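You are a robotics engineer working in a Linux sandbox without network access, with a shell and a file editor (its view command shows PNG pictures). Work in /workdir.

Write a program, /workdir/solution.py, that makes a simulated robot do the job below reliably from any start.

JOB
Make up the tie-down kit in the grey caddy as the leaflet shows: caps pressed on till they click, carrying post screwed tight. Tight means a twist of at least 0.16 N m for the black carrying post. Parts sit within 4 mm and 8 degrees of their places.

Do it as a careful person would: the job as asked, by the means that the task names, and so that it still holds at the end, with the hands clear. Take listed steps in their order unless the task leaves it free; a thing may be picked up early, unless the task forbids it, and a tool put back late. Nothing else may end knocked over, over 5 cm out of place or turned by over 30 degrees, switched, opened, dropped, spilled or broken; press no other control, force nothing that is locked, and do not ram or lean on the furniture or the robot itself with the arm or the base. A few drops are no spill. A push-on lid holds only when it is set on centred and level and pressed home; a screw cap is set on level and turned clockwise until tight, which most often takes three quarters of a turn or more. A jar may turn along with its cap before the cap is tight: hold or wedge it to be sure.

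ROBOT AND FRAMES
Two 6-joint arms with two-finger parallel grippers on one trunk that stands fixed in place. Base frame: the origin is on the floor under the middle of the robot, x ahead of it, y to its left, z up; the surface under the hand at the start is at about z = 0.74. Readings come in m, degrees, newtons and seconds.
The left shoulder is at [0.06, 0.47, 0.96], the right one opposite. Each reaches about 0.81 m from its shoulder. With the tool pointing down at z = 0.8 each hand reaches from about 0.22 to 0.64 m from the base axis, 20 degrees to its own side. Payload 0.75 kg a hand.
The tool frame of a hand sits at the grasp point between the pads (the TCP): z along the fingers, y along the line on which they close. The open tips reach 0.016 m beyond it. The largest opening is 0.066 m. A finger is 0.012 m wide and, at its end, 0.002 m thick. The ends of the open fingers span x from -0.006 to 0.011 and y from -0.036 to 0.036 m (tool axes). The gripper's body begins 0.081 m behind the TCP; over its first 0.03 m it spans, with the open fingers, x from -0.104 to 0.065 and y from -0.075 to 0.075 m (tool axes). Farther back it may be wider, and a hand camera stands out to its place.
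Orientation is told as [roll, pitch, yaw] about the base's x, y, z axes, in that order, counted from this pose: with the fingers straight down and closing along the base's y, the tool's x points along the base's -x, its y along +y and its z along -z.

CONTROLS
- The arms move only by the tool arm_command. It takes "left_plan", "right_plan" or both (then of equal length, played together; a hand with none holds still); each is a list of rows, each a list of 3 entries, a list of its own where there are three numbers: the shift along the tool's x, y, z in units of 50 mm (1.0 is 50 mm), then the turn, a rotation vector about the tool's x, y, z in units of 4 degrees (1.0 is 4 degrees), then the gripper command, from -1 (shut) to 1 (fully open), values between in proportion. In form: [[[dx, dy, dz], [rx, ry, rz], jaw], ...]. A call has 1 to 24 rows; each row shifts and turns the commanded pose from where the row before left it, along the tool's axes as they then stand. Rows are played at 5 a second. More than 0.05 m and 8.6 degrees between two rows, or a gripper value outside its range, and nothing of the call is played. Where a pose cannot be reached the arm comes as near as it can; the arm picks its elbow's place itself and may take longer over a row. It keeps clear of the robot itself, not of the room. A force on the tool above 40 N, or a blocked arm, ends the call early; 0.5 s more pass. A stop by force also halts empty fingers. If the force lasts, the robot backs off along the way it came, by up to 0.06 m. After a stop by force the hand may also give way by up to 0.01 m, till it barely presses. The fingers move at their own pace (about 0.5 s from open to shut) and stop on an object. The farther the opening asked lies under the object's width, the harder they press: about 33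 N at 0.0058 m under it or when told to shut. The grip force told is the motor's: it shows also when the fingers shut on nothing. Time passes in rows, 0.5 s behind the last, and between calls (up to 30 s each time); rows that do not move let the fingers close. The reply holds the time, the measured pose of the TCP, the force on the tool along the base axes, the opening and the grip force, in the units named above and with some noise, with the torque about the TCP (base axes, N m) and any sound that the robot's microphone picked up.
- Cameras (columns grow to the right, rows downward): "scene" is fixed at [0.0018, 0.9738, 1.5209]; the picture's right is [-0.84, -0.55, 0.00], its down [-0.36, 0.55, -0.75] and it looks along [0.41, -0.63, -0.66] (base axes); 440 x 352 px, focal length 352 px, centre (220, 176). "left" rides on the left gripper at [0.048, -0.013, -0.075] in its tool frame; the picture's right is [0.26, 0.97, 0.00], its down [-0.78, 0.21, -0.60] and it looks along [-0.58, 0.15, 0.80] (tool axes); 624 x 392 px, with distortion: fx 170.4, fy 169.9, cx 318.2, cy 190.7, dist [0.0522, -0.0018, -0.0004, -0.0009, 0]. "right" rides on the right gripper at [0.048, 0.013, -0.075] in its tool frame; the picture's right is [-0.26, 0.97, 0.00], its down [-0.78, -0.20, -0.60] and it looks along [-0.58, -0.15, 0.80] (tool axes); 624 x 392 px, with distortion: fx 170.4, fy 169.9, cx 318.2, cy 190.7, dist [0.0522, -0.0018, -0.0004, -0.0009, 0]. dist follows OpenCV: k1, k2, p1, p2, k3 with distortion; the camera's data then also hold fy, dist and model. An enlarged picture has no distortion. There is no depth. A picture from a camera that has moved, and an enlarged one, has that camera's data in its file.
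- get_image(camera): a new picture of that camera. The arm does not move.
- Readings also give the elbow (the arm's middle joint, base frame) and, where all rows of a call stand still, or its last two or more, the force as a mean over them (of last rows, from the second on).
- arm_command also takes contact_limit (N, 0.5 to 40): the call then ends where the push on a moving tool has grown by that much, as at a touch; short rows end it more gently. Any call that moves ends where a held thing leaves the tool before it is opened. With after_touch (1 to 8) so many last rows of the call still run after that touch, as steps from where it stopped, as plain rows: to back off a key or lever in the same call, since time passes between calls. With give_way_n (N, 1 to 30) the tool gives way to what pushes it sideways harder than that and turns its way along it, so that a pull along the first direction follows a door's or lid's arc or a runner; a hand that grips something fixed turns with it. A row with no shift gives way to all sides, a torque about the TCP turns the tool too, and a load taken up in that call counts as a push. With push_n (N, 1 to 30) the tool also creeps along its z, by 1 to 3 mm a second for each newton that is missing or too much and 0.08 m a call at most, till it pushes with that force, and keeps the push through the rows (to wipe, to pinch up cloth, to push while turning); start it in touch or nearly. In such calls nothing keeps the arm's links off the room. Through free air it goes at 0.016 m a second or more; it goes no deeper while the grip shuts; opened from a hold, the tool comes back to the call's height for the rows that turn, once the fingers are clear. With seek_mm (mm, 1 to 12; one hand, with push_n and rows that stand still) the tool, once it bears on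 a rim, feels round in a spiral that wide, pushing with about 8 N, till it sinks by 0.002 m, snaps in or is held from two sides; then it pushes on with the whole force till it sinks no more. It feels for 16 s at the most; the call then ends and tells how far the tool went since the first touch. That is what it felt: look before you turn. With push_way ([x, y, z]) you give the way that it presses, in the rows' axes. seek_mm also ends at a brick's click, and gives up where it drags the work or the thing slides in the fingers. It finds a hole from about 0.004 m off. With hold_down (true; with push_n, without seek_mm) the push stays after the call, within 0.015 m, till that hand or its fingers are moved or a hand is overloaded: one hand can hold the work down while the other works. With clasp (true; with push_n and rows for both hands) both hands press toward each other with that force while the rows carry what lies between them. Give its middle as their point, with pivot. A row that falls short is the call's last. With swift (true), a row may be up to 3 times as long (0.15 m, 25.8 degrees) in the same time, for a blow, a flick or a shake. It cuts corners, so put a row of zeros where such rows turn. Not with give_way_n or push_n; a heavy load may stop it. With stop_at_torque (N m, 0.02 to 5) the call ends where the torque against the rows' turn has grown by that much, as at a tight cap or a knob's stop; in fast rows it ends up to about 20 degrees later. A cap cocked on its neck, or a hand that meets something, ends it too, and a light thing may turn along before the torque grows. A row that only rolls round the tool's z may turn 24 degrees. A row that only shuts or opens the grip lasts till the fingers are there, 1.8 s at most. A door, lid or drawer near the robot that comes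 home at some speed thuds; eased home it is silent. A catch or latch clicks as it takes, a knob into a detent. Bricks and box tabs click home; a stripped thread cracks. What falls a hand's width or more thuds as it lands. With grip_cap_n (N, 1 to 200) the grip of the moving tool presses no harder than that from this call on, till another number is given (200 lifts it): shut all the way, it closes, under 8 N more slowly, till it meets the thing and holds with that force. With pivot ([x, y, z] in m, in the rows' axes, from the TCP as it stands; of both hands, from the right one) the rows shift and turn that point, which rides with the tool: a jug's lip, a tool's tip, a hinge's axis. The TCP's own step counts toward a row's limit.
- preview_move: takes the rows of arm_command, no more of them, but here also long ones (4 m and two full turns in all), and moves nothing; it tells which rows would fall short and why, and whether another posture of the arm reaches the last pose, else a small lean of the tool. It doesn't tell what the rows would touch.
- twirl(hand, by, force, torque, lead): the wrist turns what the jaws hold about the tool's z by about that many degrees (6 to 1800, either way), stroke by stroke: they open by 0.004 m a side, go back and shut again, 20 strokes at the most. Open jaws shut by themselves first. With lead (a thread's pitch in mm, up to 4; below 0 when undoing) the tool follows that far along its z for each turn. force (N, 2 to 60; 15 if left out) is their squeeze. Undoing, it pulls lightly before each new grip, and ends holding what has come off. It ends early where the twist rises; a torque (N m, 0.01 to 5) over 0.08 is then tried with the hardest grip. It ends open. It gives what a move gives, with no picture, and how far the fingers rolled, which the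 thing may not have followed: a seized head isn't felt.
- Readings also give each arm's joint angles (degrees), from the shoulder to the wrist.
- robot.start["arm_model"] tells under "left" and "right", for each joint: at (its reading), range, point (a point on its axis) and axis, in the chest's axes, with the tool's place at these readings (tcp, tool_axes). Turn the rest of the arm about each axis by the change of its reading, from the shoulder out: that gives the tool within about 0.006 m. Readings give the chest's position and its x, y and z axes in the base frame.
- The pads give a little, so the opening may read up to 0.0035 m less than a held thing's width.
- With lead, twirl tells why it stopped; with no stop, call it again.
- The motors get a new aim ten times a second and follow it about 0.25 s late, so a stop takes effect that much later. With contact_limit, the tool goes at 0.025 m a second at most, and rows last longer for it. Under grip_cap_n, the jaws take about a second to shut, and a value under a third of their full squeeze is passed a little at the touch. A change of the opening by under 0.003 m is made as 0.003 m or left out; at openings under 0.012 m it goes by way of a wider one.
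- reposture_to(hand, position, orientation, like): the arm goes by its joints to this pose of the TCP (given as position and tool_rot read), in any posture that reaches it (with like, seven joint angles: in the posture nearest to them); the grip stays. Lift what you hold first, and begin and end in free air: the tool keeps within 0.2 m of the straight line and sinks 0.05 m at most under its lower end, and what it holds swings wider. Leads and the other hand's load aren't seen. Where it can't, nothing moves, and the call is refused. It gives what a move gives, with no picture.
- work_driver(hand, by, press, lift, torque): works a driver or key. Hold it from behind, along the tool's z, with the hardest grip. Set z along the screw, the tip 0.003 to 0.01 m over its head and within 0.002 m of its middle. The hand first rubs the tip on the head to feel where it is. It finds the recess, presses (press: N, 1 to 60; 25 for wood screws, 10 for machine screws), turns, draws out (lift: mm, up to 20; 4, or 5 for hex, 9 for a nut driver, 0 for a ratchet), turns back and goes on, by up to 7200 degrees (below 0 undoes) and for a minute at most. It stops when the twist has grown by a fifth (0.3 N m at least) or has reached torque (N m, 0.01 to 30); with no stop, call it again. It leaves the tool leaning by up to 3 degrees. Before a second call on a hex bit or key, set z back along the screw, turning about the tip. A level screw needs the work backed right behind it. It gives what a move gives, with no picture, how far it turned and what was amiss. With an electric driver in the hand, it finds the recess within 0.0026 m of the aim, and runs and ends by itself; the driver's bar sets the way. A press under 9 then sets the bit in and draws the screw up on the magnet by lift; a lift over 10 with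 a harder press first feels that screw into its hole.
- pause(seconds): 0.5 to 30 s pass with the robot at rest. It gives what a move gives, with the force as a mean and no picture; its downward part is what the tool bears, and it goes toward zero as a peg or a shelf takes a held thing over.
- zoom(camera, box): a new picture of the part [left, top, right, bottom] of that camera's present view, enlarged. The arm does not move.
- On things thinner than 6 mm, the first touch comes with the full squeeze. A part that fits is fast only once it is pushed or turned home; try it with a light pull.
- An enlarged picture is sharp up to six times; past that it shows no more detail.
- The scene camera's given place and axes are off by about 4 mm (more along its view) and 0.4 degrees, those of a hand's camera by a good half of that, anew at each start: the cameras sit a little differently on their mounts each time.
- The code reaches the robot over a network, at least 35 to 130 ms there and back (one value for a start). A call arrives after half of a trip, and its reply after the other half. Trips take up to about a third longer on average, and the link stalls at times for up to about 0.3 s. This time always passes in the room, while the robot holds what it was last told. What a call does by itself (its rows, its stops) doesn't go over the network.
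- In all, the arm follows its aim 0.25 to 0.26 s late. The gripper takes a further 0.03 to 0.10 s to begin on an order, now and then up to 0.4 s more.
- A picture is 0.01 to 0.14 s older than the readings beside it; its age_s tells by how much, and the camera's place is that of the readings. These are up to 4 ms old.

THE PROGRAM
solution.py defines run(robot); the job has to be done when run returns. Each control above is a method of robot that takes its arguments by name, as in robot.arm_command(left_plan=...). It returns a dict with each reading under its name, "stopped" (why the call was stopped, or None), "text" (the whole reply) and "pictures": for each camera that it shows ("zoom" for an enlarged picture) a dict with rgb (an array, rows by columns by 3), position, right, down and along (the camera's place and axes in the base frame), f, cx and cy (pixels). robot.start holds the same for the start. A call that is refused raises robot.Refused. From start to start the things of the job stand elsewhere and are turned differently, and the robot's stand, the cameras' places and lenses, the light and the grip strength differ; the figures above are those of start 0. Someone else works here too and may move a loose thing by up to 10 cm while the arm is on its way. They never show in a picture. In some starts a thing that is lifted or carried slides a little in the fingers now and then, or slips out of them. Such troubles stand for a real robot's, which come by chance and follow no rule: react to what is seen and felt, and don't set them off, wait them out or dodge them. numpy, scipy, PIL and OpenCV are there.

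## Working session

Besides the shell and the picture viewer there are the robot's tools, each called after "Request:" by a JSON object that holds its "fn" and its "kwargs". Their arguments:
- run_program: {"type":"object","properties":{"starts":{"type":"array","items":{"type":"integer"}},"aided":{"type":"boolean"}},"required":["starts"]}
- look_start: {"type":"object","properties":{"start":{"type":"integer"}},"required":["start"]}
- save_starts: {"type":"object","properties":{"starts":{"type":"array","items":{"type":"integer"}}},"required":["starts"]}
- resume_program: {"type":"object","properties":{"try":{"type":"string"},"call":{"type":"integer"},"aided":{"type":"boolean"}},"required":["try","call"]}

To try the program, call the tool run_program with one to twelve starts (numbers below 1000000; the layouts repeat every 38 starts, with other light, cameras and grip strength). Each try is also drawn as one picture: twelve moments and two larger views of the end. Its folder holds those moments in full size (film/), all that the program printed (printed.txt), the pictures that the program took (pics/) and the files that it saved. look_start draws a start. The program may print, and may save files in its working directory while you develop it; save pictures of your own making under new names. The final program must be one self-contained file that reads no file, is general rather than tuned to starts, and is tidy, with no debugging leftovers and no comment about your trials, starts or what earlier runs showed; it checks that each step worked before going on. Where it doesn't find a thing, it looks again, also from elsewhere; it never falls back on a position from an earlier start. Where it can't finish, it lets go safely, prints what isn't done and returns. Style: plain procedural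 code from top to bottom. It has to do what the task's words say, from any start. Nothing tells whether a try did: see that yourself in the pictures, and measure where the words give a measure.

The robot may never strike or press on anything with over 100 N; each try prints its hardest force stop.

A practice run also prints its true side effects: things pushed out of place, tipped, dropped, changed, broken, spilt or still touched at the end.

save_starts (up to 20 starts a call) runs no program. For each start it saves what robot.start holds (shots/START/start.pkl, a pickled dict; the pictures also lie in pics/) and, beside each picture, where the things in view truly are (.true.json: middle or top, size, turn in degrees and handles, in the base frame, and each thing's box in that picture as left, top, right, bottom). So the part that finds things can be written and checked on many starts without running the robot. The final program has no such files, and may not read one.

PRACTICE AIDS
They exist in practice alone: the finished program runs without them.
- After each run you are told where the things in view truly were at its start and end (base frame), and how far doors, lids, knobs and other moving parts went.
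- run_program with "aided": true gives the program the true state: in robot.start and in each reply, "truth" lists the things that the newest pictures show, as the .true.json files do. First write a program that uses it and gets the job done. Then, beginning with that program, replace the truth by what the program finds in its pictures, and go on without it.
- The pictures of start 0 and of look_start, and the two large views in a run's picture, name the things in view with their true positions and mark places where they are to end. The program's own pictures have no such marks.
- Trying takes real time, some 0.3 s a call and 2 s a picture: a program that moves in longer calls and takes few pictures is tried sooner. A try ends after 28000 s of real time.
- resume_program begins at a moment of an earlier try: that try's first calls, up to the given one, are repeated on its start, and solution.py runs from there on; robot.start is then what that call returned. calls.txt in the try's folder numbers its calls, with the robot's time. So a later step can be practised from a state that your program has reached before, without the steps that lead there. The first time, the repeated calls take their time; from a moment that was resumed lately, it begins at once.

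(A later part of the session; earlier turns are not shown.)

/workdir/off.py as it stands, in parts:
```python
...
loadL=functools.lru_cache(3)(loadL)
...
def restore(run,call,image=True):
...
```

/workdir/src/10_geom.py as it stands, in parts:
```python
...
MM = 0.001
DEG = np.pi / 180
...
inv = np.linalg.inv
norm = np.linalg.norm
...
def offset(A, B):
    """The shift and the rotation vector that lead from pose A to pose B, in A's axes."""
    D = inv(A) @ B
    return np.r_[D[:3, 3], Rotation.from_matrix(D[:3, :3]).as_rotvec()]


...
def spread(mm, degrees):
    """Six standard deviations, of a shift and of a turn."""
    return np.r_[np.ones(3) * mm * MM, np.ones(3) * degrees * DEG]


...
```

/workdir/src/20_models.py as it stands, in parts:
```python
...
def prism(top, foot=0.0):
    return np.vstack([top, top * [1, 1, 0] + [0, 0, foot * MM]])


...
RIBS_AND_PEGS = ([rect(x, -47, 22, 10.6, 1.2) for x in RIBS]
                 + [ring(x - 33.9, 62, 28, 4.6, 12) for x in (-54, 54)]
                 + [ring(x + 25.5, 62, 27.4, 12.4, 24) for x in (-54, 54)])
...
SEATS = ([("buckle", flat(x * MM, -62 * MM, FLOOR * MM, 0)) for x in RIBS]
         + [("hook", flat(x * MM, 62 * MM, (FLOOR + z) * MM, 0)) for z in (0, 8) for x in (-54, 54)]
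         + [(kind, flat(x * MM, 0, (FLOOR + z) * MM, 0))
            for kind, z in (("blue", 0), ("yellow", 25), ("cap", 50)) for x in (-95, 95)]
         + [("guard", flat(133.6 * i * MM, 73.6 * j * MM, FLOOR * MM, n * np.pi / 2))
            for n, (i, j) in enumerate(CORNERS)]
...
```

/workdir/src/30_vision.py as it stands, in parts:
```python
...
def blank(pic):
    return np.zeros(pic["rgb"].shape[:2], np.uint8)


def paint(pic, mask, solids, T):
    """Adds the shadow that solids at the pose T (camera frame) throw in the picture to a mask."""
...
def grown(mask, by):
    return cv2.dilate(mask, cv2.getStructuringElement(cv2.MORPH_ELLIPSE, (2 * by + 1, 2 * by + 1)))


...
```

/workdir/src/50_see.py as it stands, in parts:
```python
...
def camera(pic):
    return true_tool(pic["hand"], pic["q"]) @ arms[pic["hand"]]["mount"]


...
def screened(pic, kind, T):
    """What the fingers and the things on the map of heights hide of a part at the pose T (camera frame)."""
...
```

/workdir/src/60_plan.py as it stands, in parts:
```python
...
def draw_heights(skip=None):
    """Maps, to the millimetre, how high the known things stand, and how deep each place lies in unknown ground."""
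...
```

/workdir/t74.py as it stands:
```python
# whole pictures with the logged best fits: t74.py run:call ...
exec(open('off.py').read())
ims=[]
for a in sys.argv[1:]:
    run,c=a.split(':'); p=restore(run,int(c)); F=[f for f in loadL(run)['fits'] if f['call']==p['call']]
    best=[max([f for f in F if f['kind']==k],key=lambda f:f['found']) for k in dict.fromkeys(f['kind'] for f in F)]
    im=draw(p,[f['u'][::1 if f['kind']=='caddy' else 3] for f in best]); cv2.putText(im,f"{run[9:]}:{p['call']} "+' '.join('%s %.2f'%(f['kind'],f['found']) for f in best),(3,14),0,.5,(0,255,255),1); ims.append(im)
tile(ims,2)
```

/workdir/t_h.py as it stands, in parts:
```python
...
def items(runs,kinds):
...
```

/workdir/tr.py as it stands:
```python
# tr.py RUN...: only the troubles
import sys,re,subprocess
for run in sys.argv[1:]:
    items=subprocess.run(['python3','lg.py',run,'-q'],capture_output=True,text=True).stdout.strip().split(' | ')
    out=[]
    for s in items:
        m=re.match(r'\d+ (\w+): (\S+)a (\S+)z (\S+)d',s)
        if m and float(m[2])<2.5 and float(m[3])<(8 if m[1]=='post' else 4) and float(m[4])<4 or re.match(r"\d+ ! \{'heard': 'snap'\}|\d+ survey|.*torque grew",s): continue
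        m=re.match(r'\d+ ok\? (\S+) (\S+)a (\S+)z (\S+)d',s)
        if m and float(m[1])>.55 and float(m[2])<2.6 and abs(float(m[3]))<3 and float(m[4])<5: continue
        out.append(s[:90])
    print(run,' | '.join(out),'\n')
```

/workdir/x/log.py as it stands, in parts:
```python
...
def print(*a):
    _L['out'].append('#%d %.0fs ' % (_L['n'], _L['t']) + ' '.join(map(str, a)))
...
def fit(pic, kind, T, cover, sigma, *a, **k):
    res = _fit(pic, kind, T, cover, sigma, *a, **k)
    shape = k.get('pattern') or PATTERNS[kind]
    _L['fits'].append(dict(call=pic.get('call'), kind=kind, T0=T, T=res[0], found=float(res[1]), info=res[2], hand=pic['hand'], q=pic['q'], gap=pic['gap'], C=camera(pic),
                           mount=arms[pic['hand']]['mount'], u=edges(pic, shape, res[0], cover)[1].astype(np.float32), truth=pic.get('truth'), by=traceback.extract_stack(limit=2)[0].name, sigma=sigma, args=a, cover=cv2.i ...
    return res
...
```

Request:
{"fn": "run_program", "kwargs": {"starts": [192,195,196,197,198,199,200,201,203,205], "aided": true}}

```text
start 192: the program ran to its end; ended at 1589 s after 991 calls; force stops 0; side effects: none; picture: runs/034_start192/film.png
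truly, at the start (base frame, m): grey strap caddy middle [0.547, 0.212, 0.775], turned -90.0 degrees; black corner guard middle [0.63, 0.555, 0.762], turned -80.0 degrees; blue strap coil middle [0.328, 0.522, 0.752], turned -173.0 degrees; red strap hook middle [0.449, -0.114, 0.744], turned 68.0 degrees; cam buckle middle [0.395, -0.011, 0.747], turned -43.0 degrees; black corner guard middle [0.291, 0.354, 0.762], turned -96.0 degrees; blue strap coil middle [0.636, 0.433, 0.752], turned -145.0 degrees; red strap hook middle [0.641, -0.215, 0.744], turned 104.0 degrees; cam buckle middle [0.489, -0.203, 0.747], turned -100.0 degrees; black corner guard middle [0.514, 0.762, 0.762], turned 25.0 degrees; yellow strap coil middle [0.503, 0.442, 0.752], turned -105.0 degrees; red strap hook middle [0.595, -0.071, 0.744], turned 25.0 degrees; cam buckle middle [0.299, 0.18, 0.747], turned 138.0 degrees; black corner guard middle [0.502, 0.566, 0.762], turned -142.0 degrees; yellow strap coil middle [0.738, 0.487, 0.752], turned -51.0 degrees; red strap hook middle [0.531, -0.309, 0.744], turned 40.0 degrees
truly, at the end (base frame, m): grey strap caddy middle [0.523, 0.222, 0.775], turned -90.0 degrees; black corner guard middle [0.596, 0.356, 0.77], turned 179.0 degrees; blue strap coil middle [0.523, 0.317, 0.76], turned 152.0 degrees; red strap hook middle [0.584, 0.17, 0.752], turned -90.0 degrees; cam buckle middle [0.462, 0.249, 0.755], turned -91.0 degrees; black corner guard middle [0.449, 0.356, 0.77], turned -90.0 degrees; blue strap coil middle [0.522, 0.127, 0.76], turned -175.0 degrees; red strap hook middle [0.585, 0.277, 0.76], turned -90.0 degrees; cam buckle middle [0.461, 0.196, 0.755], turned -90.0 degrees; black corner guard middle [0.448, 0.087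, 0.77], turned 0.0 degrees; yellow strap coil middle [0.522, 0.317, 0.785], turned -122.0 degrees; red strap hook middle [0.584, 0.17, 0.76], turned -90.0 degrees; cam buckle middle [0.462, 0.301, 0.755], turned -90.0 degrees; black corner guard middle [0.596, 0.089, 0.77], turned 90.0 degrees; yellow strap coil middle [0.522, 0.127, 0.785], turned -97.0 degrees; red strap hook middle [0.585, 0.277, 0.752], turned -90.0 degrees
seated 19 real s 2298 #991 1589s The kit is made up.

start 195: the program ran to its end; ended at 1430 s after 879 calls; force stops 0; side effects: none; picture: runs/034_start195/film.png
truly, at the start (base frame, m): grey strap caddy middle [0.525, 0.205, 0.775], turned -91.0 degrees; black corner guard middle [0.46, 0.576, 0.762], turned -134.0 degrees; blue strap coil middle [0.372, 0.569, 0.752], turned 34.0 degrees; red strap hook middle [0.526, -0.092, 0.744], turned -66.0 degrees; cam buckle middle [0.325, 0.176, 0.747], turned -59.0 degrees; black corner guard middle [0.372, 0.462, 0.762], turned -179.0 degrees; blue strap coil middle [0.765, 0.511, 0.752], turned -17.0 degrees; red strap hook middle [0.408, -0.278, 0.744], turned 29.0 degrees; cam buckle middle [0.322, -0.179, 0.747], turned -171.0 degrees; black corner guard middle [0.716, 0.674, 0.762], turned -65.0 degrees; yellow strap coil middle [0.443, 0.712, 0.752], turned -15.0 degrees; red strap hook middle [0.611, -0.069, 0.744], turned -91.0 degrees; cam buckle middle [0.34, 0.022, 0.747], turned 109.0 degrees; black corner guard middle [0.34, 0.273, 0.762], turned -88.0 degrees; yellow strap coil middle [0.676, 0.52, 0.752], turned -126.0 degrees; red strap hook middle [0.548, -0.305, 0.744], turned -56.0 degrees
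truly, at the end (base frame, m): grey strap caddy middle [0.519, 0.214, 0.775], turned -91.0 degrees; black corner guard middle [0.59, 0.08, 0.77], turned 89.0 degrees; blue strap coil middle [0.52, 0.31, 0.76], turned 0.0 degrees; red strap hook middle [0.581, 0.268, 0.76], turned -91.0 degrees; cam buckle middle [0.458, 0.294, 0.755], turned -91.0 degrees; black corner guard middle [0.595, 0.348, 0.77], turned 179.0 degrees; blue strap coil middle [0.516, 0.12, 0.76], turned 11.0 degrees; red strap hook middle [0.582, 0.268, 0.752], turned -91.0 degrees; cam buckle middle [0.455, 0.189, 0.755], turned -91.0 degrees; black corner guard middle [0.442, 0.081, 0.77], turned -1.0 degrees; yellow strap coil middle [0.52, 0.31, 0.785], turned -62.0 degrees; red strap hook middle [0.579, 0.16, 0.76], turned -92.0 degrees; cam buckle middle [0.457, 0.242, 0.755], turned -92.0 degrees; black corner guard middle [0.447, 0.349, 0.77], turned -91.0 degrees; yellow strap coil middle [0.517, 0.118, 0.785], turned -172.0 degrees; red strap hook middle [0.58, 0.16, 0.752], turned -92.0 degrees
seated 19 real s 1956 #879 1430s The kit is made up.

start 196: the program ran to its end; ended at 1614 s after 1073 calls; force stops 0; side effects: none; picture: runs/034_start196/film.png
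truly, at the start (base frame, m): grey strap caddy middle [0.35, 0.087, 0.775], turned 96.0 degrees; black corner guard middle [0.234, 0.384, 0.762], turned 95.0 degrees; blue strap coil middle [0.498, 0.56, 0.752], turned 16.0 degrees; red strap hook middle [0.529, -0.352, 0.744], turned -76.0 degrees; cam buckle middle [0.527, -0.056, 0.747], turned 112.0 degrees; black corner guard middle [0.205, 0.477, 0.762], turned 83.0 degrees; blue strap coil middle [0.494, 0.325, 0.752], turned 135.0 degrees; red strap hook middle [0.425, -0.249, 0.744], turned 76.0 degrees; cam buckle middle [0.334, -0.215, 0.747], turned 136.0 degrees; black corner guard middle [0.305, 0.477, 0.762], turned -157.0 degrees; yellow strap coil middle [0.312, 0.347, 0.752], turned -139.0 degrees; red strap hook middle [0.539, -0.15, 0.744], turned -127.0 degrees; cam buckle middle [0.225, -0.399, 0.747], turned 179.0 degrees; black corner guard middle [0.412, 0.328, 0.762], turned -95.0 degrees; yellow strap coil middle [0.713, 0.377, 0.752], turned 159.0 degrees; red strap hook middle [0.399, -0.391, 0.744], turned -61.0 degrees
truly, at the end (base frame, m): grey strap caddy middle [0.349, 0.085, 0.775], turned 96.0 degrees; black corner guard middle [0.436, -0.04, 0.77], turned 96.0 degrees; blue strap coil middle [0.358, -0.01, 0.76], turned -53.0 degrees; red strap hook middle [0.294, 0.025, 0.76], turned 95.0 degrees; cam buckle middle [0.413, 0.066, 0.755], turned 95.0 degrees; black corner guard middle [0.409, 0.226, 0.77], turned -174.0 degrees; blue strap coil middle [0.34, 0.18, 0.76], turned 116.0 degrees; red strap hook middle [0.283, 0.133, 0.752], turned 95.0 degrees; cam buckle middle [0.409, 0.117, 0.755], turned 96.0 degrees; black corner guard middle [0.289, -0.055, 0.77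], turned 6.0 degrees; yellow strap coil middle [0.358, -0.009, 0.785], turned -165.0 degrees; red strap hook middle [0.282, 0.133, 0.76], turned 97.0 degrees; cam buckle middle [0.404, 0.169, 0.755], turned 96.0 degrees; black corner guard middle [0.262, 0.211, 0.77], turned -84.0 degrees; yellow strap coil middle [0.339, 0.179, 0.785], turned 154.0 degrees; red strap hook middle [0.293, 0.024, 0.752], turned 97.0 degrees
seated 19 real s 2362 #1073 1614s The kit is made up.

start 197: the program ran to its end; ended at 1463 s after 918 calls; force stops 0; side effects: none; picture: runs/034_start197/film.png
truly, at the start (base frame, m): grey strap caddy middle [0.496, 0.286, 0.775], turned 89.0 degrees; black corner guard middle [0.354, 0.786, 0.762], turned -82.0 degrees; blue strap coil middle [0.324, 0.624, 0.752], turned -155.0 degrees; red strap hook middle [0.462, 0.045, 0.744], turned -95.0 degrees; cam buckle middle [0.412, -0.069, 0.747], turned -23.0 degrees; black corner guard middle [0.714, 0.546, 0.762], turned -94.0 degrees; blue strap coil middle [0.582, 0.504, 0.752], turned -99.0 degrees; red strap hook middle [0.371, -0.221, 0.744], turned 53.0 degrees; cam buckle middle [0.265, 0.016, 0.747], turned 78.0 degrees; black corner guard middle [0.422, 0.624, 0.762], turned 108.0 degrees; yellow strap coil middle [0.619, 0.749, 0.752], turned -180.0 degrees; red strap hook middle [0.554, 0.003, 0.744], turned -86.0 degrees; cam buckle middle [0.253, -0.077, 0.747], turned -3.0 degrees; black corner guard middle [0.279, 0.244, 0.762], turned -138.0 degrees; yellow strap coil middle [0.517, 0.595, 0.752], turned -102.0 degrees; red strap hook middle [0.522, -0.152, 0.744], turned 106.0 degrees
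truly, at the end (base frame, m): grey strap caddy middle [0.501, 0.282, 0.775], turned 88.0 degrees; black corner guard middle [0.433, 0.42, 0.77], turned -92.0 degrees; blue strap coil middle [0.497, 0.188, 0.76], turned 129.0 degrees; red strap hook middle [0.437, 0.23, 0.752], turned 87.0 degrees; cam buckle middle [0.566, 0.358, 0.755], turned 88.0 degrees; black corner guard middle [0.58, 0.413, 0.77], turned 177.0 degrees; blue strap coil middle [0.506, 0.378, 0.76], turned -129.0 degrees; red strap hook middle [0.442, 0.339, 0.752], turned 86.0 degrees; cam buckle middle [0.56, 0.202, 0.755], turned 88.0 degrees; black corner guard middle [0.569, 0.145, 0.77], turned 88.0 degrees; yellow strap coil middle [0.504, 0.377, 0.785], turned 78.0 degrees; red strap hook middle [0.441, 0.338, 0.76], turned 89.0 degrees; cam buckle middle [0.563, 0.255, 0.755], turned 88.0 degrees; black corner guard middle [0.421, 0.151, 0.77], turned -2.0 degrees; yellow strap coil middle [0.497, 0.188, 0.785], turned -141.0 degrees; red strap hook middle [0.437, 0.231, 0.76], turned 88.0 degrees
seated 19 real s 2134 #918 1462s The kit is made up.

start 198: the program ran to its end; ended at 1285 s after 591 calls; force stops 0; side effects: none; picture: runs/034_start198/film.png
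truly, at the start (base frame, m): grey strap caddy middle [0.457, 0.174, 0.775], turned 177.0 degrees; black corner guard middle [0.522, 0.589, 0.762], turned 26.0 degrees; blue strap coil middle [0.312, 0.683, 0.752], turned 156.0 degrees; red strap hook middle [0.48, -0.005, 0.744], turned -87.0 degrees; cam buckle middle [0.324, -0.137, 0.747], turned 20.0 degrees; black corner guard middle [0.395, 0.725, 0.762], turned -40.0 degrees; blue strap coil middle [0.546, 0.498, 0.752], turned 156.0 degrees; red strap hook middle [0.478, -0.14, 0.744], turned -92.0 degrees; cam buckle middle [0.401, -0.16, 0.747], turned -37.0 degrees; black corner guard middle [0.67, 0.639, 0.762], turned -22.0 degrees; yellow strap coil middle [0.383, 0.482, 0.752], turned -126.0 degrees; red strap hook middle [0.583, 0.0, 0.744], turned -100.0 degrees; cam buckle middle [0.391, -0.04, 0.747], turned -113.0 degrees; black corner guard middle [0.49, 0.36, 0.762], turned 106.0 degrees; yellow strap coil middle [0.728, 0.541, 0.752], turned 145.0 degrees; red strap hook middle [0.569, -0.122, 0.744], turned -39.0 degrees
truly, at the end (base frame, m): grey strap caddy middle [0.457, 0.174, 0.775], turned 177.0 degrees; black corner guard middle [0.522, 0.589, 0.762], turned 26.0 degrees; blue strap coil middle [0.312, 0.683, 0.752], turned 156.0 degrees; red strap hook middle [0.48, -0.005, 0.744], turned -87.0 degrees; cam buckle middle [0.486, 0.236, 0.755], turned 178.0 degrees; black corner guard middle [0.395, 0.725, 0.762], turned -40.0 degrees; blue strap coil middle [0.546, 0.498, 0.752], turned 156.0 degrees; red strap hook middle [0.478, -0.14, 0.744], turned -92.0 degrees; cam buckle middle [0.433, 0.236, 0.755], turned 177.0 degrees; black corner guard middle [0.67, 0.639,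 0.762], turned -22.0 degrees; yellow strap coil middle [0.383, 0.482, 0.752], turned -126.0 degrees; red strap hook middle [0.583, 0.0, 0.744], turned -100.0 degrees; cam buckle middle [0.537, 0.233, 0.755], turned 178.0 degrees; black corner guard middle [0.49, 0.36, 0.762], turned 106.0 degrees; yellow strap coil middle [0.728, 0.541, 0.752], turned 145.0 degrees; red strap hook middle [0.569, -0.122, 0.744], turned -39.0 degrees
seated 2 real s 2028 , yellow, yellow, cap, cap, guard, guard, guard, guard, post

start 199: the program ran to its end; ended at 1784 s after 1027 calls; force stops 0; side effects: none; picture: runs/034_start199/film.png
truly, at the start (base frame, m): grey strap caddy middle [0.46, 0.1, 0.775], turned -90.0 degrees; black corner guard middle [0.3, 0.467, 0.762], turned -122.0 degrees; blue strap coil middle [0.314, 0.636, 0.752], turned -43.0 degrees; red strap hook middle [0.467, -0.144, 0.744], turned -87.0 degrees; cam buckle middle [0.39, -0.446, 0.747], turned -3.0 degrees; black corner guard middle [0.324, 0.314, 0.762], turned 13.0 degrees; blue strap coil middle [0.535, 0.334, 0.752], turned 28.0 degrees; red strap hook middle [0.395, -0.176, 0.744], turned -82.0 degrees; cam buckle middle [0.6, -0.356, 0.747], turned 101.0 degrees; black corner guard middle [0.414, 0.515, 0.762], turned -161.0 degrees; yellow strap coil middle [0.495, 0.582, 0.752], turned 41.0 degrees; red strap hook middle [0.553, -0.213, 0.744], turned 57.0 degrees; cam buckle middle [0.277, -0.129, 0.747], turned -46.0 degrees; black corner guard middle [0.519, 0.44, 0.762], turned -1.0 degrees; yellow strap coil middle [0.597, 0.471, 0.752], turned -150.0 degrees; red strap hook middle [0.433, -0.37, 0.744], turned -171.0 degrees
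truly, at the end (base frame, m): grey strap caddy middle [0.453, 0.109, 0.775], turned -90.0 degrees; black corner guard middle [0.378, -0.024, 0.77], turned 0.0 degrees; blue strap coil middle [0.453, 0.205, 0.76], turned -104.0 degrees; red strap hook middle [0.516, 0.163, 0.76], turned -91.0 degrees; cam buckle middle [0.391, 0.084, 0.755], turned -90.0 degrees; black corner guard middle [0.526, -0.026, 0.77], turned 89.0 degrees; blue strap coil middle [0.451, 0.015, 0.76], turned -2.0 degrees; red strap hook middle [0.514, 0.056, 0.752], turned -91.0 degrees; cam buckle middle [0.39, 0.032, 0.755], turned -90.0 degrees; black corner guard middle [0.527, 0.244, 0.77], turned 180.0 degrees; yellow strap coil middle [0.452, 0.015, 0.785], turned -17.0 degrees; red strap hook middle [0.515, 0.056, 0.76], turned -90.0 degrees; cam buckle middle [0.392, 0.135, 0.755], turned -91.0 degrees; black corner guard middle [0.379, 0.245, 0.77], turned -90.0 degrees; yellow strap coil middle [0.454, 0.204, 0.785], turned 179.0 degrees; red strap hook middle [0.515, 0.164, 0.752], turned -91.0 degrees
seated 19 real s 2418 #1027 1784s The kit is made up.

start 200: the program ran to its end; ended at 1790 s after 1088 calls; force stops 0; side effects: none; picture: runs/034_start200/film.png
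truly, at the start (base frame, m): grey strap caddy middle [0.51, 0.2, 0.775], turned -90.0 degrees; black corner guard middle [0.408, 0.554, 0.762], turned -168.0 degrees; blue strap coil middle [0.586, 0.455, 0.752], turned -149.0 degrees; red strap hook middle [0.528, -0.03, 0.744], turned 71.0 degrees; cam buckle middle [0.492, -0.129, 0.747], turned -44.0 degrees; black corner guard middle [0.501, 0.692, 0.762], turned 56.0 degrees; blue strap coil middle [0.565, 0.576, 0.752], turned -98.0 degrees; red strap hook middle [0.596, -0.326, 0.744], turned -11.0 degrees; cam buckle middle [0.44, -0.035, 0.747], turned 139.0 degrees; black corner guard middle [0.463, 0.62, 0.762], turned -1.0 degrees; yellow strap coil middle [0.319, 0.437, 0.752], turned 174.0 degrees; red strap hook middle [0.628, -0.079, 0.744], turned -82.0 degrees; cam buckle middle [0.346, -0.244, 0.747], turned 5.0 degrees; black corner guard middle [0.339, 0.3, 0.762], turned -146.0 degrees; yellow strap coil middle [0.709, 0.52, 0.752], turned -103.0 degrees; red strap hook middle [0.448, -0.342, 0.744], turned 11.0 degrees
truly, at the end (base frame, m): grey strap caddy middle [0.506, 0.206, 0.775], turned -91.0 degrees; black corner guard middle [0.578, 0.072, 0.77], turned 90.0 degrees; blue strap coil middle [0.505, 0.112, 0.76], turned -180.0 degrees; red strap hook middle [0.569, 0.26, 0.76], turned -90.0 degrees; cam buckle middle [0.445, 0.232, 0.755], turned -91.0 degrees; black corner guard middle [0.434, 0.342, 0.77], turned -91.0 degrees; blue strap coil middle [0.507, 0.301, 0.76], turned -127.0 degrees; red strap hook middle [0.568, 0.153, 0.752], turned -91.0 degrees; cam buckle middle [0.444, 0.285, 0.755], turned -91.0 degrees; black corner guard middle [0.43, 0.072, 0.77],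 turned -1.0 degrees; yellow strap coil middle [0.507, 0.301, 0.785], turned 158.0 degrees; red strap hook middle [0.568, 0.152, 0.76], turned -91.0 degrees; cam buckle middle [0.444, 0.181, 0.755], turned -91.0 degrees; black corner guard middle [0.583, 0.34, 0.77], turned 179.0 degrees; yellow strap coil middle [0.506, 0.111, 0.785], turned -150.0 degrees; red strap hook middle [0.568, 0.26, 0.752], turned -91.0 degrees
seated 19 real s 2480 #1088 1790s The kit is made up.

start 201: the program ran to its end; ended at 1293 s after 811 calls; force stops 0; side effects: none; picture: runs/034_start201/film.png
truly, at the start (base frame, m): grey strap caddy middle [0.428, 0.258, 0.775], turned -90.0 degrees; black corner guard middle [0.295, 0.675, 0.762], turned 112.0 degrees; blue strap coil middle [0.518, 0.477, 0.752], turned 104.0 degrees; red strap hook middle [0.337, -0.13, 0.744], turned -23.0 degrees; cam buckle middle [0.281, -0.213, 0.747], turned 14.0 degrees; black corner guard middle [0.269, 0.358, 0.762], turned 37.0 degrees; blue strap coil middle [0.443, 0.754, 0.752], turned 116.0 degrees; red strap hook middle [0.243, 0.04, 0.744], turned -155.0 degrees; cam buckle middle [0.374, -0.018, 0.747], turned -178.0 degrees; black corner guard middle [0.446, 0.66, 0.762], turned -130.0 degrees; yellow strap coil middle [0.412, 0.515, 0.752], turned -136.0 degrees; red strap hook middle [0.543, -0.019, 0.744], turned -123.0 degrees; cam buckle middle [0.373, -0.281, 0.747], turned -103.0 degrees; black corner guard middle [0.598, 0.599, 0.762], turned -43.0 degrees; yellow strap coil middle [0.507, 0.572, 0.752], turned -63.0 degrees; red strap hook middle [0.532, -0.209, 0.744], turned 67.0 degrees
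truly, at the end (base frame, m): grey strap caddy middle [0.43, 0.258, 0.775], turned -90.0 degrees; black corner guard middle [0.355, 0.392, 0.77], turned -90.0 degrees; blue strap coil middle [0.429, 0.352, 0.76], turned 91.0 degrees; red strap hook middle [0.492, 0.204, 0.752], turned -90.0 degrees; cam buckle middle [0.369, 0.23, 0.755], turned -89.0 degrees; black corner guard middle [0.355, 0.123, 0.77], turned 0.0 degrees; blue strap coil middle [0.429, 0.163, 0.76], turned 44.0 degrees; red strap hook middle [0.491, 0.312, 0.752], turned -89.0 degrees; cam buckle middle [0.367, 0.336, 0.755], turned -90.0 degrees; black corner guard middle [0.504, 0.124, 0.77], turned 90.0 degrees; yellow strap coil middle [0.429, 0.352, 0.785], turned -164.0 degrees; red strap hook middle [0.492, 0.204, 0.76], turned -90.0 degrees; cam buckle middle [0.367, 0.283, 0.755], turned -90.0 degrees; black corner guard middle [0.503, 0.392, 0.77], turned -180.0 degrees; yellow strap coil middle [0.43, 0.163, 0.785], turned -124.0 degrees; red strap hook middle [0.491, 0.312, 0.76], turned -89.0 degrees
seated 19 real s 1940 #811 1293s The kit is made up.

start 203: the program ran to its end; ended at 1445 s after 862 calls; force stops 0; side effects: none; picture: runs/034_start203/film.png
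truly, at the start (base frame, m): grey strap caddy middle [0.47, 0.198, 0.775], turned -94.0 degrees; black corner guard middle [0.372, 0.648, 0.762], turned 31.0 degrees; blue strap coil middle [0.448, 0.5, 0.752], turned -125.0 degrees; red strap hook middle [0.403, -0.048, 0.744], turned -123.0 degrees; cam buckle middle [0.318, 0.144, 0.747], turned -1.0 degrees; black corner guard middle [0.372, 0.416, 0.762], turned -72.0 degrees; blue strap coil middle [0.551, 0.551, 0.752], turned -134.0 degrees; red strap hook middle [0.455, -0.201, 0.744], turned 111.0 degrees; cam buckle middle [0.446, -0.315, 0.747], turned 10.0 degrees; black corner guard middle [0.349, 0.566, 0.762], turned -130.0 degrees; yellow strap coil middle [0.542, 0.428, 0.752], turned 27.0 degrees; red strap hook middle [0.563, -0.043, 0.744], turned 99.0 degrees; cam buckle middle [0.254, 0.107, 0.747], turned 102.0 degrees; black corner guard middle [0.497, 0.641, 0.762], turned 9.0 degrees; yellow strap coil middle [0.498, 0.74, 0.752], turned -99.0 degrees; red strap hook middle [0.579, -0.271, 0.744], turned -144.0 degrees
truly, at the end (base frame, m): grey strap caddy middle [0.463, 0.165, 0.775], turned -98.0 degrees; black corner guard middle [0.407, 0.308, 0.77], turned -97.0 degrees; blue strap coil middle [0.475, 0.26, 0.76], turned -149.0 degrees; red strap hook middle [0.516, 0.103, 0.752], turned -98.0 degrees; cam buckle middle [0.411, 0.25, 0.755], turned -98.0 degrees; black corner guard middle [0.554, 0.288, 0.77], turned 172.0 degrees; blue strap coil middle [0.45, 0.07, 0.76], turned 172.0 degrees; red strap hook middle [0.532, 0.211, 0.752], turned -98.0 degrees; cam buckle middle [0.397, 0.147, 0.755], turned -98.0 degrees; black corner guard middle [0.371, 0.041, 0.77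], turned -7.0 degrees; yellow strap coil middle [0.475, 0.259, 0.785], turned -59.0 degrees; red strap hook middle [0.516, 0.103, 0.76], turned -98.0 degrees; cam buckle middle [0.405, 0.2, 0.755], turned -98.0 degrees; black corner guard middle [0.518, 0.022, 0.77], turned 82.0 degrees; yellow strap coil middle [0.449, 0.071, 0.785], turned 174.0 degrees; red strap hook middle [0.531, 0.211, 0.76], turned -98.0 degrees
seated 19 real s 2194 #862 1445s The kit is made up.

start 205: the program ran to its end; ended at 1810 s after 1141 calls; force stops 0; side effects: none; picture: runs/034_start205/film.png
truly, at the start (base frame, m): grey strap caddy middle [0.431, 0.341, 0.775], turned -94.0 degrees; black corner guard middle [0.447, 0.841, 0.762], turned 39.0 degrees; blue strap coil middle [0.319, 0.774, 0.752], turned 155.0 degrees; red strap hook middle [0.474, 0.098, 0.744], turned -123.0 degrees; cam buckle middle [0.578, 0.181, 0.747], turned -178.0 degrees; black corner guard middle [0.489, 0.672, 0.762], turned 12.0 degrees; blue strap coil middle [0.72, 0.654, 0.752], turned 47.0 degrees; red strap hook middle [0.42, -0.153, 0.744], turned -89.0 degrees; cam buckle middle [0.603, -0.043, 0.747], turned 86.0 degrees; black corner guard middle [0.277, 0.851, 0.762], turned -106.0 degrees; yellow strap coil middle [0.273, 0.562, 0.752], turned 180.0 degrees; red strap hook middle [0.508, -0.083, 0.744], turned 174.0 degrees; cam buckle middle [0.382, 0.074, 0.747], turned -104.0 degrees; black corner guard middle [0.491, 0.768, 0.762], turned 156.0 degrees; yellow strap coil middle [0.52, 0.553, 0.752], turned -99.0 degrees; red strap hook middle [0.569, 0.077, 0.744], turned 108.0 degrees
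truly, at the end (base frame, m): grey strap caddy middle [0.433, 0.34, 0.775], turned -94.0 degrees; black corner guard middle [0.499, 0.201, 0.77], turned 86.0 degrees; blue strap coil middle [0.439, 0.435, 0.76], turned 104.0 degrees; red strap hook middle [0.498, 0.391, 0.752], turned -94.0 degrees; cam buckle middle [0.373, 0.371, 0.755], turned -94.0 degrees; black corner guard middle [0.368, 0.479, 0.77], turned -94.0 degrees; blue strap coil middle [0.427, 0.244, 0.76], turned 42.0 degrees; red strap hook middle [0.491, 0.282, 0.752], turned -94.0 degrees; cam buckle middle [0.366, 0.267, 0.755], turned -94.0 degrees; black corner guard middle [0.517, 0.47, 0.77], turned 176.0 degrees; yellow strap coil middle [0.44, 0.435, 0.785], turned 145.0 degrees; red strap hook middle [0.492, 0.282, 0.76], turned -93.0 degrees; cam buckle middle [0.377, 0.422, 0.755], turned -94.0 degrees; black corner guard middle [0.35, 0.211, 0.77], turned -4.0 degrees; yellow strap coil middle [0.427, 0.246, 0.785], turned -147.0 degrees; red strap hook middle [0.498, 0.39, 0.76], turned -94.0 degrees
seated 19 real s 2989 #1141 1810s The kit is made up.
```

```bash
cd /workdir; python3 tr.py 034_start198 | cut -c1-3500; grep survey runs/034_start198/out.txt | cut -c1-700; sed -n '/^#20[0-9]/,/^#30[0-9]/p' runs/034_start198/out.txt | cut -c1-150 | head -40
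```

```text
034_start198 232 ok? 0.83 4.3a -1.0z 0.4d | 232 buckle doesn't sit on its seat | 253 ok? 0.71 4.1a -1.4z 0.8d | 253 stray? buckle 0.74 [439 249 755] lean 1 in [([433 236 755], 177, 0)] | 253 stray? buckle 0.74 [438 249 755 ] lean 1 in [([433 236 755], 177, 0)] | 253 stray? buckle 0.48 [506 258 765 ] lean 90 in [([486 236 755], 178, 0)] | 253 stray? buckle 0.46 [358 94 769 ] lean 45 in [] | 253 buckle's seat is out of reach | 274 ok? 0.73 4.3a -1.4z 0.9d | 274 buckle's seat is out of reach | 295 ok? 0.74 4.3a -1.3z 0.9d | 295 stray? buckle 0.70 [437 249 755 ] lean 1 in [([433 236 755], 177, 0)] | 295 buckle's seat is out of reach | 316 ok? 0.75 4.4a -1.4z 0.6d | 316 stray? buckle 0.49 [502 258 765 ] lean 90 in [([486 236 755], 178, 0)] | 316 buckle's seat is out of reach | 337 ok? 0.75 4.5a -1.3z 0.7d | 337 buckle's seat is out of reach | 358 ok? 0.67 3.9a -1.6z 0.5d | 358 stray? buckle 0.45 [505 258 765 ] lean 90 in [([486 236 755], 178, 0)] | 358 buckle's seat is out of reach | 379 ok? 0.72 4.3a -1.4z 0.7d | 379 stray? buckle 0.72 [438 249 755 ] lean 1 in [([433 236 755], 177, 0)] | 379 stray? buckle 0.48 [502 260 765 ] lean 90 in [([486 236 755], 178, 0)] | 379 buckle's seat is out of reach | 400 ok? 0.77 4.5a -1.2z 0.8d | 400 stray? buckle 0.45 [348 96 766] lean 45 in [] | 400 buckle's seat is out of reach | 421 ok? 0.76 4.5a -1.2z 0.6d | 421 buckle's seat is out of reach | 442 ok? 0.71 4.2a -1.6z 0.5d | 442 stray? buckle 0.70 [439 250 755] lean 1 in [([433 236 755], 177, 0)] | 442 stray? buckle 0.49 [506 258 765 ] lean 90 in [([486 236 755], 178, 0)] | 442 stray? buckle 0.57 [347 92 766] lean 45 in [] | 442 stray? buckle 0.46 [564 69 758] lean 45 in [] | 442 buckle's seat is out of reach | 463 ok? 0.70 4.2a -1.5z 0.7d | 463 stray? buckle 0.46 [499 258 765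 ] lean 90 in [([486 236 755], 178, 0)] | 463 buckle's seat is out of reach | 484 ok? 0.75 4.4a -1.3z 0.8d | 484 stray? buckle 0.73 [437 250 762] lean 30 in [([433 236 755], 177, 0)] | 484 buckle's seat is out of reach | 505 ok? 0.74 4.4a -1.4z 0.8d | 505 buckle's seat is out of reach | 526 ok? 0.76 4.5a -1.2z 0.7d | 526 stray? buckle 0.72 [437 249 762] lean 30 in [([433 236 755], 177, 0)] | 526 stray? buckle 0.49 [509 262 765 ] lean 90 in [([486 236 755], 178, 0)] | 526 buckle's seat is out of reach | 547 ok? 0.68 4.1a -1.5z 0.7d | 547 stray? buckle 0.54 [367 80 763 ] lean 45 in [] | 547 buckle's seat is out of reach | 568 ok? 0.75 4.5a -1.3z 0.6d | 568 stray? buckle 0.69 [437 251 760] lean 15 in [([433 236 755], 177, 0)] | 568 buckle's seat is out of reach | 589 ok? 0.76 4.5a -1.2z 0.7d | 589 buckle's seat is out of reach | 591 Not done: buckle, buckle, hook, hook, hook, hook, blue, blue, yellow, yellow, cap, cap 

#133 170s survey [460.3 172.8 176.9] blue(321,684|0.73) blue(554,498|0.72) buckle(405,-163|0.82) buckle(326,-138|0.81) buckle(447,-292|0.80) buckle(396,-37|0.78) cap(345,374|0.83) cap(569,391|0.82) guard(403,727|0.81) guard(494,360|0.78) guard(678,638|0.78) guard(529,588|0.76) hook(571,-125|0.89) hook(586,-3|0.87) hook(480,-143|0.87) hook(483,-5|0.85) post(274,-9|0.82) yellow(389,481|0.77) yellow(740,547|0.74) ?? buckle(180,275|0.58)
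#206 338s   plan buckle [384.   0. 747.]  cost 0.5 left w34 tilt 10 stop None
#212 351s   plan buckle [383.5  -0.9 747. ]  cost 0.5 left w34 tilt 10 stop None
#228 375s buckle: 0.2 mm aside, 1.0 mm above, 1.3 degrees off its seat
#232 381s    let go: found 0.83 4.3 mm aside, -1.0 mm above, 0.4 degrees
#232 381s the buckle doesn't sit on its seat
#253 406s    let go: found 0.71 4.1 mm aside, -1.4 mm above, 0.8 degrees
#253 406s   stray? buckle 0.74 [439. 249. 755.] lean 1 in [([0.433, 0.236, 0.755], 177.0, 0)]
#253 406s   stray? buckle 0.74 [438.2 249.1 755. ] lean 1 in [([0.433, 0.236, 0.755], 177.0, 0)]
#253 406s   stray? buckle 0.48 [506.4 258.8 765. ] lean 90 in [([0.486, 0.236, 0.755], 178.0, 0)]
#253 406s   stray? buckle 0.26 [325.2 271.7 767.7] lean 60 in []
#253 406s   stray? buckle 0.29 [483.8  42.9 760.3] lean 30 out []
#253 406s   stray? buckle 0.46 [358.6  94.2 769. ] lean 45 in []
#253 406s   stray? buckle 0.30 [515.2 107.7 789.1] lean 45 in []
#253 406s   stray? buckle -0.02 [989.1 294.5 747. ] lean 1 out []
#253 406s the buckle's seat is out of reach
#274 460s    let go: found 0.73 4.3 mm aside, -1.4 mm above, 0.9 degrees
#274 460s   stray? buckle 0.36 [465.1 277.9 797. ] lean 105 out []
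#274 460s   stray? buckle -0.03 [343.9 277.9 759.7] lean 60 in []
#274 460s   stray? buckle 0.12 [776.5 331.4 757. ] lean 90 out []
#274 460s   stray? buckle -0.02 [981.8 293.3 747. ] lean 1 out []
#274 460s the buckle's seat is out of reach
#295 513s    let go: found 0.74 4.3 mm aside, -1.3 mm above, 0.9 degrees
#295 513s   stray? buckle 0.70 [437.8 249.9 755. ] lean 1 in [([0.433, 0.236, 0.755], 177.0, 0)]
#295 513s   stray? buckle 0.19 [460.1 278.6 800.5] lean 75 out []
#295 513s   stray? buckle 0.14 [329.2 267.3 767.7] lean 60 in []
#295 513s   stray? buckle 0.33 [482.1  41.4 760.3] lean 30 out []
#295 513s   stray? buckle 0.18 [366.9 144.8 816. ] lean 45 in []
#295 513s   stray? buckle 0.14 [615.1 136.9 789.6] lean 45 in []
#295 513s   stray? buckle 0.10 [682.  63. 747.] lean 1 out []
#295 513s the buckle's seat is out of reach
#316 566s    let go: found 0.75 4.4 mm aside, -1.4 mm above, 0.6 degrees
#316 566s   stray? buckle 0.32 [469.4 278.3 799.2] lean 90 out []
#316 566s   stray? buckle 0.49 [502.  258.9 765. ] lean 90 in [([0.486, 0.236, 0.755], 178.0, 0)]
#316 566s   stray? buckle 0.20 [331.3 270.2 767.7] lean 60 in []
#316 566s   stray? buckle 0.25 [477.7  31.3 754.6] lean 30 out []
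#316 566s   stray? buckle -0.02 [977.9 292.3 747. ] lean 1 out []
#316 566s the buckle's seat is out of reach
#337 619s    let go: found 0.75 4.5 mm aside, -1.3 mm above, 0.7 degrees
#337 619s   stray? buckle 0.30 [465.9 277.3 799.4] lean 105 out []
#337 619s   stray? buckle -0.06 [385.9 273.1 784.1] lean 60 in []
```

```bash
cd /workdir && rm -f v/a.png; python3 t74.py 034_start198:228 034_start198:232 034_start198:253 034_start198:274
```

```text
(no output)
```

View /workdir/v/a.png

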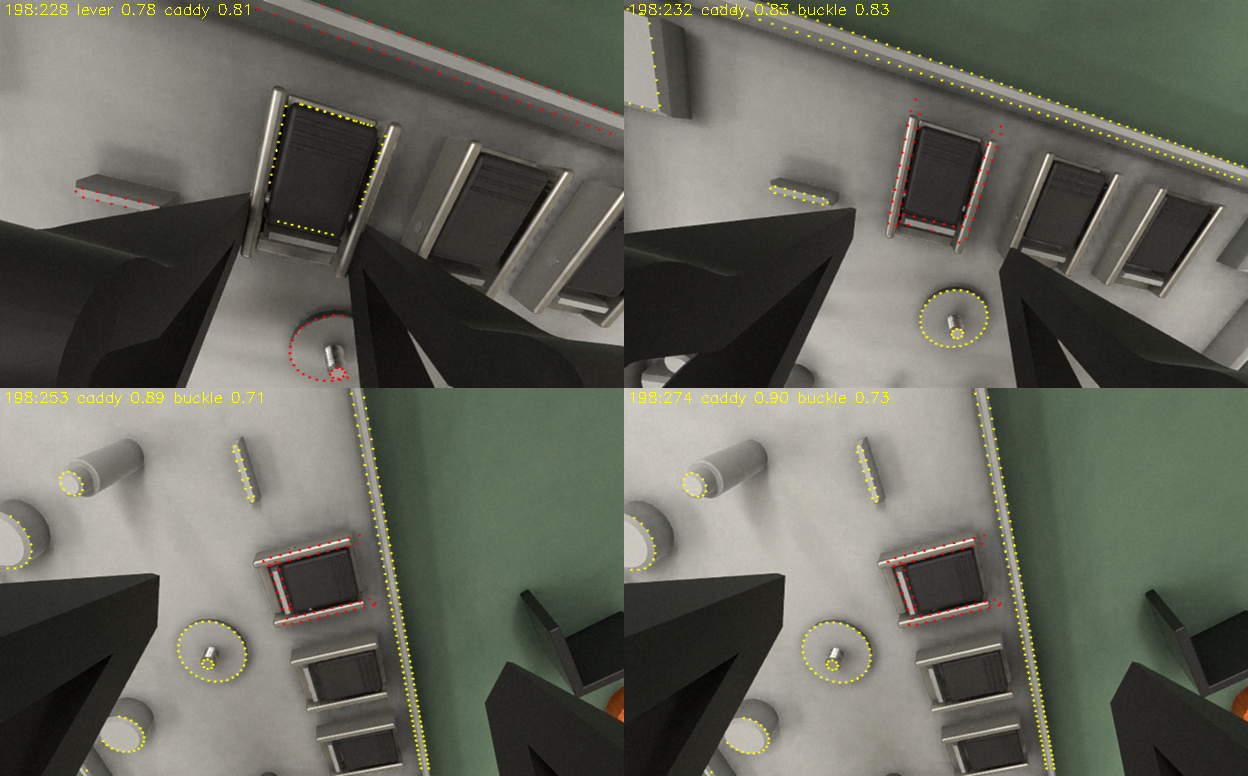

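```bash
cd /workdir && cat > t83.py <<'EOF'
# on_seat variants for buckles: t83.py PREFIX
exec(open('off.py').read())
np.set_printoptions(precision=1,suppress=True,linewidth=200)
R=[]
for d in sorted(glob.glob('runs/'+sys.argv[1]+'*')):
    run=os.path.basename(d); L=loadL(run); k=0
    for c,P in L['pics'].items():
        if P['by'][-1]!='look' or P['by'][-2]!='on_seat' or len(P['seated'])>3 or k>7: continue
        k+=1; pic=restore(run,c); seat=SEATS[len(seated)][1]; draw_heights()
        F=[f for f in L['fits'] if f['call']==c and f['kind']=='caddy']
        if not F: continue
        caddy=camera(pic)@F[-1]['T']; T=inv(camera(pic))@caddy@seat
        sigma=np.r_[2*MM,2*MM,2*MM,2*DEG,2*DEG,4*DEG]; row=[]
        ribs=grown(paint(pic,blank(pic),[prism(r,20) for r in RIBS_AND_PEGS[:4]],inv(camera(pic))@caddy),3)
        for kind,extra,reach in (('buckle',0,(10,6,4,2.5,2)),('buckle',ribs,(10,6,4,2.5,2)),('lever',0,(10,6,4,2.5,2))):
            T1,f,_=fit(pic,kind,T,screened(pic,kind,T)|extra,sigma,reach); dd=offset(T,T1)/spread(1,1); row+=[f,*dd[:3],norm(dd[3:])]
        R.append(row)
        if norm(row[1:3])>2.5 or norm(row[6:8])>2.5 or norm(row[11:13])>2.5 or min(row[::5])<.62: print(run[9:],c,np.array(row[:5]),np.array(row[5:10]),np.array(row[10:]))
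R=np.array(R); print(len(R)); np.set_printoptions(precision=2)
for q in (2,50,98): print(q,np.percentile(R,q,0).reshape(3,5).tolist().__repr__()[:0],*np.percentile(R,q,0).reshape(3,5))
EOF
(ulimit -v 3000000; timeout 550 python3 t83.py 034)
```

```text
0Traceback (most recent call last):
  File "/workdir/t83.py", line 20, in <module>
    for q in (2,50,98): print(q,np.percentile(R,q,0).reshape(3,5).tolist().__repr__()[:0],*np.percentile(R,q,0).reshape(3,5))
                                ~~~~~~~~~~~~~^^^^^^^
    return _quantile_unchecked(
        a, q, axis, out, overwrite_input, method, keepdims, weights)
    return _ureduce(a,
                    func=_quantile_ureduce_func,
    ...<5 lines>...
                    overwrite_input=overwrite_input,
                    method=method)
    r = func(a, **kwargs)
    result = _quantile(arr,
                       quantiles=q,
    ...<2 lines>...
                       out=out,
                       weights=wgt)
    slices_having_nans = np.isnan(arr[-1, ...])
                                  ~~~^^^^^^^^^
IndexError: index -1 is out of bounds for axis 0 with size 0
```

```bash
cd /workdir && python3 tr.py 034_start192 034_start195 034_start196 034_start197 034_start199 034_start200 034_start201 034_start203 034_start205 | cut -c1-1800; python3 vf.py 034
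```

```text
034_start192 170 buckle: 0.2a 0.6z 5.5d | 204 ok? 0.87 2.7a -1.0z 0.5d | 616 ok? 0.89 0.6a 3.6z 0.7d | 707 ok? 0.92 0.3a -3.7z 0.3d | 730 guard: 4.5a 11z 1.8d | 739 guard: 3.5a 3.2z 0.9d | 991 The kit is made up. 

034_start195 473 hook: 1.1a 4.1z 4.0d | 705 ok? 0.98 0.6a -5.1z 1.3d | 727 ok? 0.76 0.8a -3.3z 2.0d | 879 The kit is made up. 

034_start196 273 buckle: 5.9a 11z 1.1d | 284 buckle: 5.8a 11z 1.0d | 291 buckle: 5.4a 2.1z 1.2d | 301 buckle: 6.7a 11z 0.3d | 309 buckle: 6.0a 2.7z 0.9d | 319 buckle: 5.4a 11z 0.8d | 320 buckle didn't go onto its seat | 437 hook doesn't sit on its seat | 706 grip missed the cap | 721 stray? cap 0.83 [583 309 747] lean 1 out [] | 805 guard: 1.7a 12z 0.4d | 818 guard: 9.3a 15z 2.0d | 831 guard: 11a 17z 3.2d | 845 guard: 0.8a 12z 0.2d | 922 guard: 1.9a 13z 8.5d | 932 guard: 1.1a 4.7z 0.7d | 1073 The kit is made up. 

034_start197 150 buckle: 5.9a 13z 1.1d | 189 buckle: 4.7a 12z 0.8d | 249 buckle: 4.4a 12z 1.2d | 319 ! {'stopped in row 1 (left hand)': 'the held thing left the tool | 320 left arm was stopped in row 1 (left hand): the held thing left the tool | 335 stray? hook 0.84 [463 55 743] lean 1 out [([461 048 744], -92, 0)] | 344 grip missed the hook | 626 ok? 0.86 0.5a 3.2z 0.3d | 676 ok? 0.83 0.4a 3.6z 0.5d | 780 guard: 2.7a 4.3z 1.5d | 918 The kit is made up. 

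034_start199 257 ! {'stopped in row 4 (right hand)': 'the held thing left the tool | 258 right arm was stopped in row 4 (right hand): the held thing left the tool | 273 stray? buckle 0.80 [385 -446 747 ] lean 1 out [([382, -0.446 747], 4, 0)] | 273 stray? buckle 0.55 [198 -342 832] lean 90 out [] | 423 ! {'stopped in row 7 (right hand)': 'the held thing left the tool | 424 right arm was stopped in row 7 (right hand): the held thing left the tool | 439 stray? hook 0.82 [340 -137 750] lean 15 out [([338, -0.136 744], -98, 0)] | 543 ! {'stopped in row 7 (left hand)': 'the held thing left the tool | 544 left arm was stopped in row 7 (left hand): the held thing left the tool | 559 stray? hook 0.78 [270 80 743] lean 1 out [([268 081 744], 116, 0)] | 568 grip missed the hook | 765 ok? 0.83 0.3a 3.7z 0.3d | 839 guard: 3.1a 3.6z 0.6d | 863 guard: 0.3a 4.1z 0.2d | 912 ok? 0.81 0.4a -3.2z 0.7d | 1027 The kit is made up. 

034_start200 198 buckle: 3.4a 3.7z 0.8d | 290 buckle: 4.3a 1.3z 2.9d | 337 buckle: 2.8a 8.7z 0.9d | 348 buckle: 2.3a 8.6z 0.4d | 357 buckle: 1.5a 8.6z 0.6d | 367 buckle: 3.3a 4.6z 0.7d | 681 ok? 0.83 0.5a 3.3z 0.1d | 722 ok? 0.90 0.4a 3.1z 0.2d | 783 guard: 2.7a 18z 0.3d | 793 guard: 3.9a 17z 1.1d | 804 guard: 4.6a 13z 15d | 864 guard: 8.9a 13z 9.4d | 876 guard: 4.2a 16z 10d | 889 guard: 4.6a 12z 1.2d | 895 guard can't be brought to its seat as it is held | 921 guard isn't where it was | 936 stray? guard 0.83 [327 152 761 ] lean 90 out [([321 154 761], 120, 90)] | 1088 The kit is made up. 

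034_start201 251 buckle: 3.3a 13z 0.5d | 279 buckle: 1.1a 4.0z 1.2d | 542 ok? 0.85 0.6a 3.4z 0.4d | 644 guard: 3.0a 12z 14d | 811 The kit is made up. 

034_start203 188 ! {'stopped in row 4 (right hand)': 'the held thing left the tool | 189 right arm was stopped in row 4 (right hand): the held thing left the tool | 204 stray? buckle 0.76 [443 -313 747 ] lean 1 out [([447, -0.316 747], 9, 0)] | 636 ok? 0.87 0.5a 3.4z 0.5d | 712 guard: 0.2a 4.2z 0.6d | 862 The kit is made up. 

034_start205 188 buckle isn't where it was | 226 buckle: 5.2a 1.8z 1.6d | 229 buckle can't be brought to its seat as it is held | 276 buckle: 3.5a 3.9z 2.3d | 332 ok? 0.72 3.8a -1.6z 1.0d | 332 buckle doesn't sit on its seat | 353 ok? 0.86 1.3a -3.7z 1.5d | 353 stray? buckle 0.61 [355 273 755 ] lean 1 in [([365 266 755], -94, 0)] | 353 stray? buckle 0.64 [356 273 755 ] lean 1 in [([365 266 755], -94, 0)] | 363 ! {'stopped in row 11 (left hand)': 'the held thing left the tool | 364 left arm was stopped in row 11 (left hand): the held thing left the tool | 379 stray? buckle 0.82 [274 274 747 ] lean 1 out [([274 273 747], -116, 0)] | 379 stray? buckle 0.65 [413 502 763 ] lean 45 in [] | 388 grip missed the buckle | 403 stray? buckle 0.53 [404 499 768] lean 30 in [] | 694 ok? 0.88 0.3a 3.2z 0.4d | 763 guard: 1.6a 21z 0.9d | 775 guard: 1.3a 20z 0.8d | 784 guard: 2.5a 6.9z 0.8d | 811 guard: 2.8a 18z 0.4d | 824 guard: 2.0a 4.2z 0.3d | 852 ok? 0.93 0.9a -3.8z 1.3d | 880 guard: 0.2a 14z 0.2d | 891 guard: 2.8a 15z 0.5d | 901 guard: 1.4a 14z 0.5d | 911 guard: 0.9a 14z 0.5d | 923 guard: 1.0a 14z 1.4d | 935 guard: 1.8a 12z 0.5d | 936 guard didn't go onto its seat | 986 guard: 2.7a 14z 1.9d | 997 guard: 6.6a 14z 1.1d | 1007 guard: 2.9a 17z 0.7d | 1141 The kit is made up. 

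034_start192 15 worst 2.0 mm 1 deg | 034_start195 15 worst 1.8 mm 1 deg | 034_start196 15 worst 1.3 mm 1 deg | 034_start197 15 worst 1.9 mm 2 deg | 034_start199 15 worst 2.4 mm 1 deg | 034_start200 15 worst 2.4 mm 1 deg | 034_start201 15 worst 2.2 mm 1 deg | 034_start203 15 worst 1.9 mm 1 deg | 034_start205 15 worst 2.4 mm 1 deg | 
guard 36 median [ 0.6  0.5 -0.5 -0.1] mean [ 0.6  0.6 -0.5 -0. ] 5% [-0.6 -0.3 -0.5 -0.6] 95% [ 1.9  1.6 -0.5  0.6]
blue 18 median [-0.  -0.5 -0.4  0. ] mean [-0.  -0.5 -0.4  0. ] 5% [-1.  -1.4 -0.4  0. ] 95% [ 1.1  0.4 -0.4  0. ]
hook 36 median [-0.4 -0.2  0.  -0.2] mean [-0.3 -0.3  0.  -0.1] 5% [-1.5 -1.2  0.  -1.1] 95% [0.6 0.6 0.  1.3]
buckle 27 median [-0.1 -0.2  0.  -0.2] mean [-0.  -0.2  0.  -0.1] 5% [-1.  -1.1  0.  -0.9] 95% [1.4 1.  0.  0.4]
yellow 18 median [-0.  -0.2 -0.4  0. ] mean [ 0.  -0.1 -0.4  0. ] 5% [-1.  -1.  -0.4  0. ] 95% [ 1.   1.  -0.4  0. ]
```

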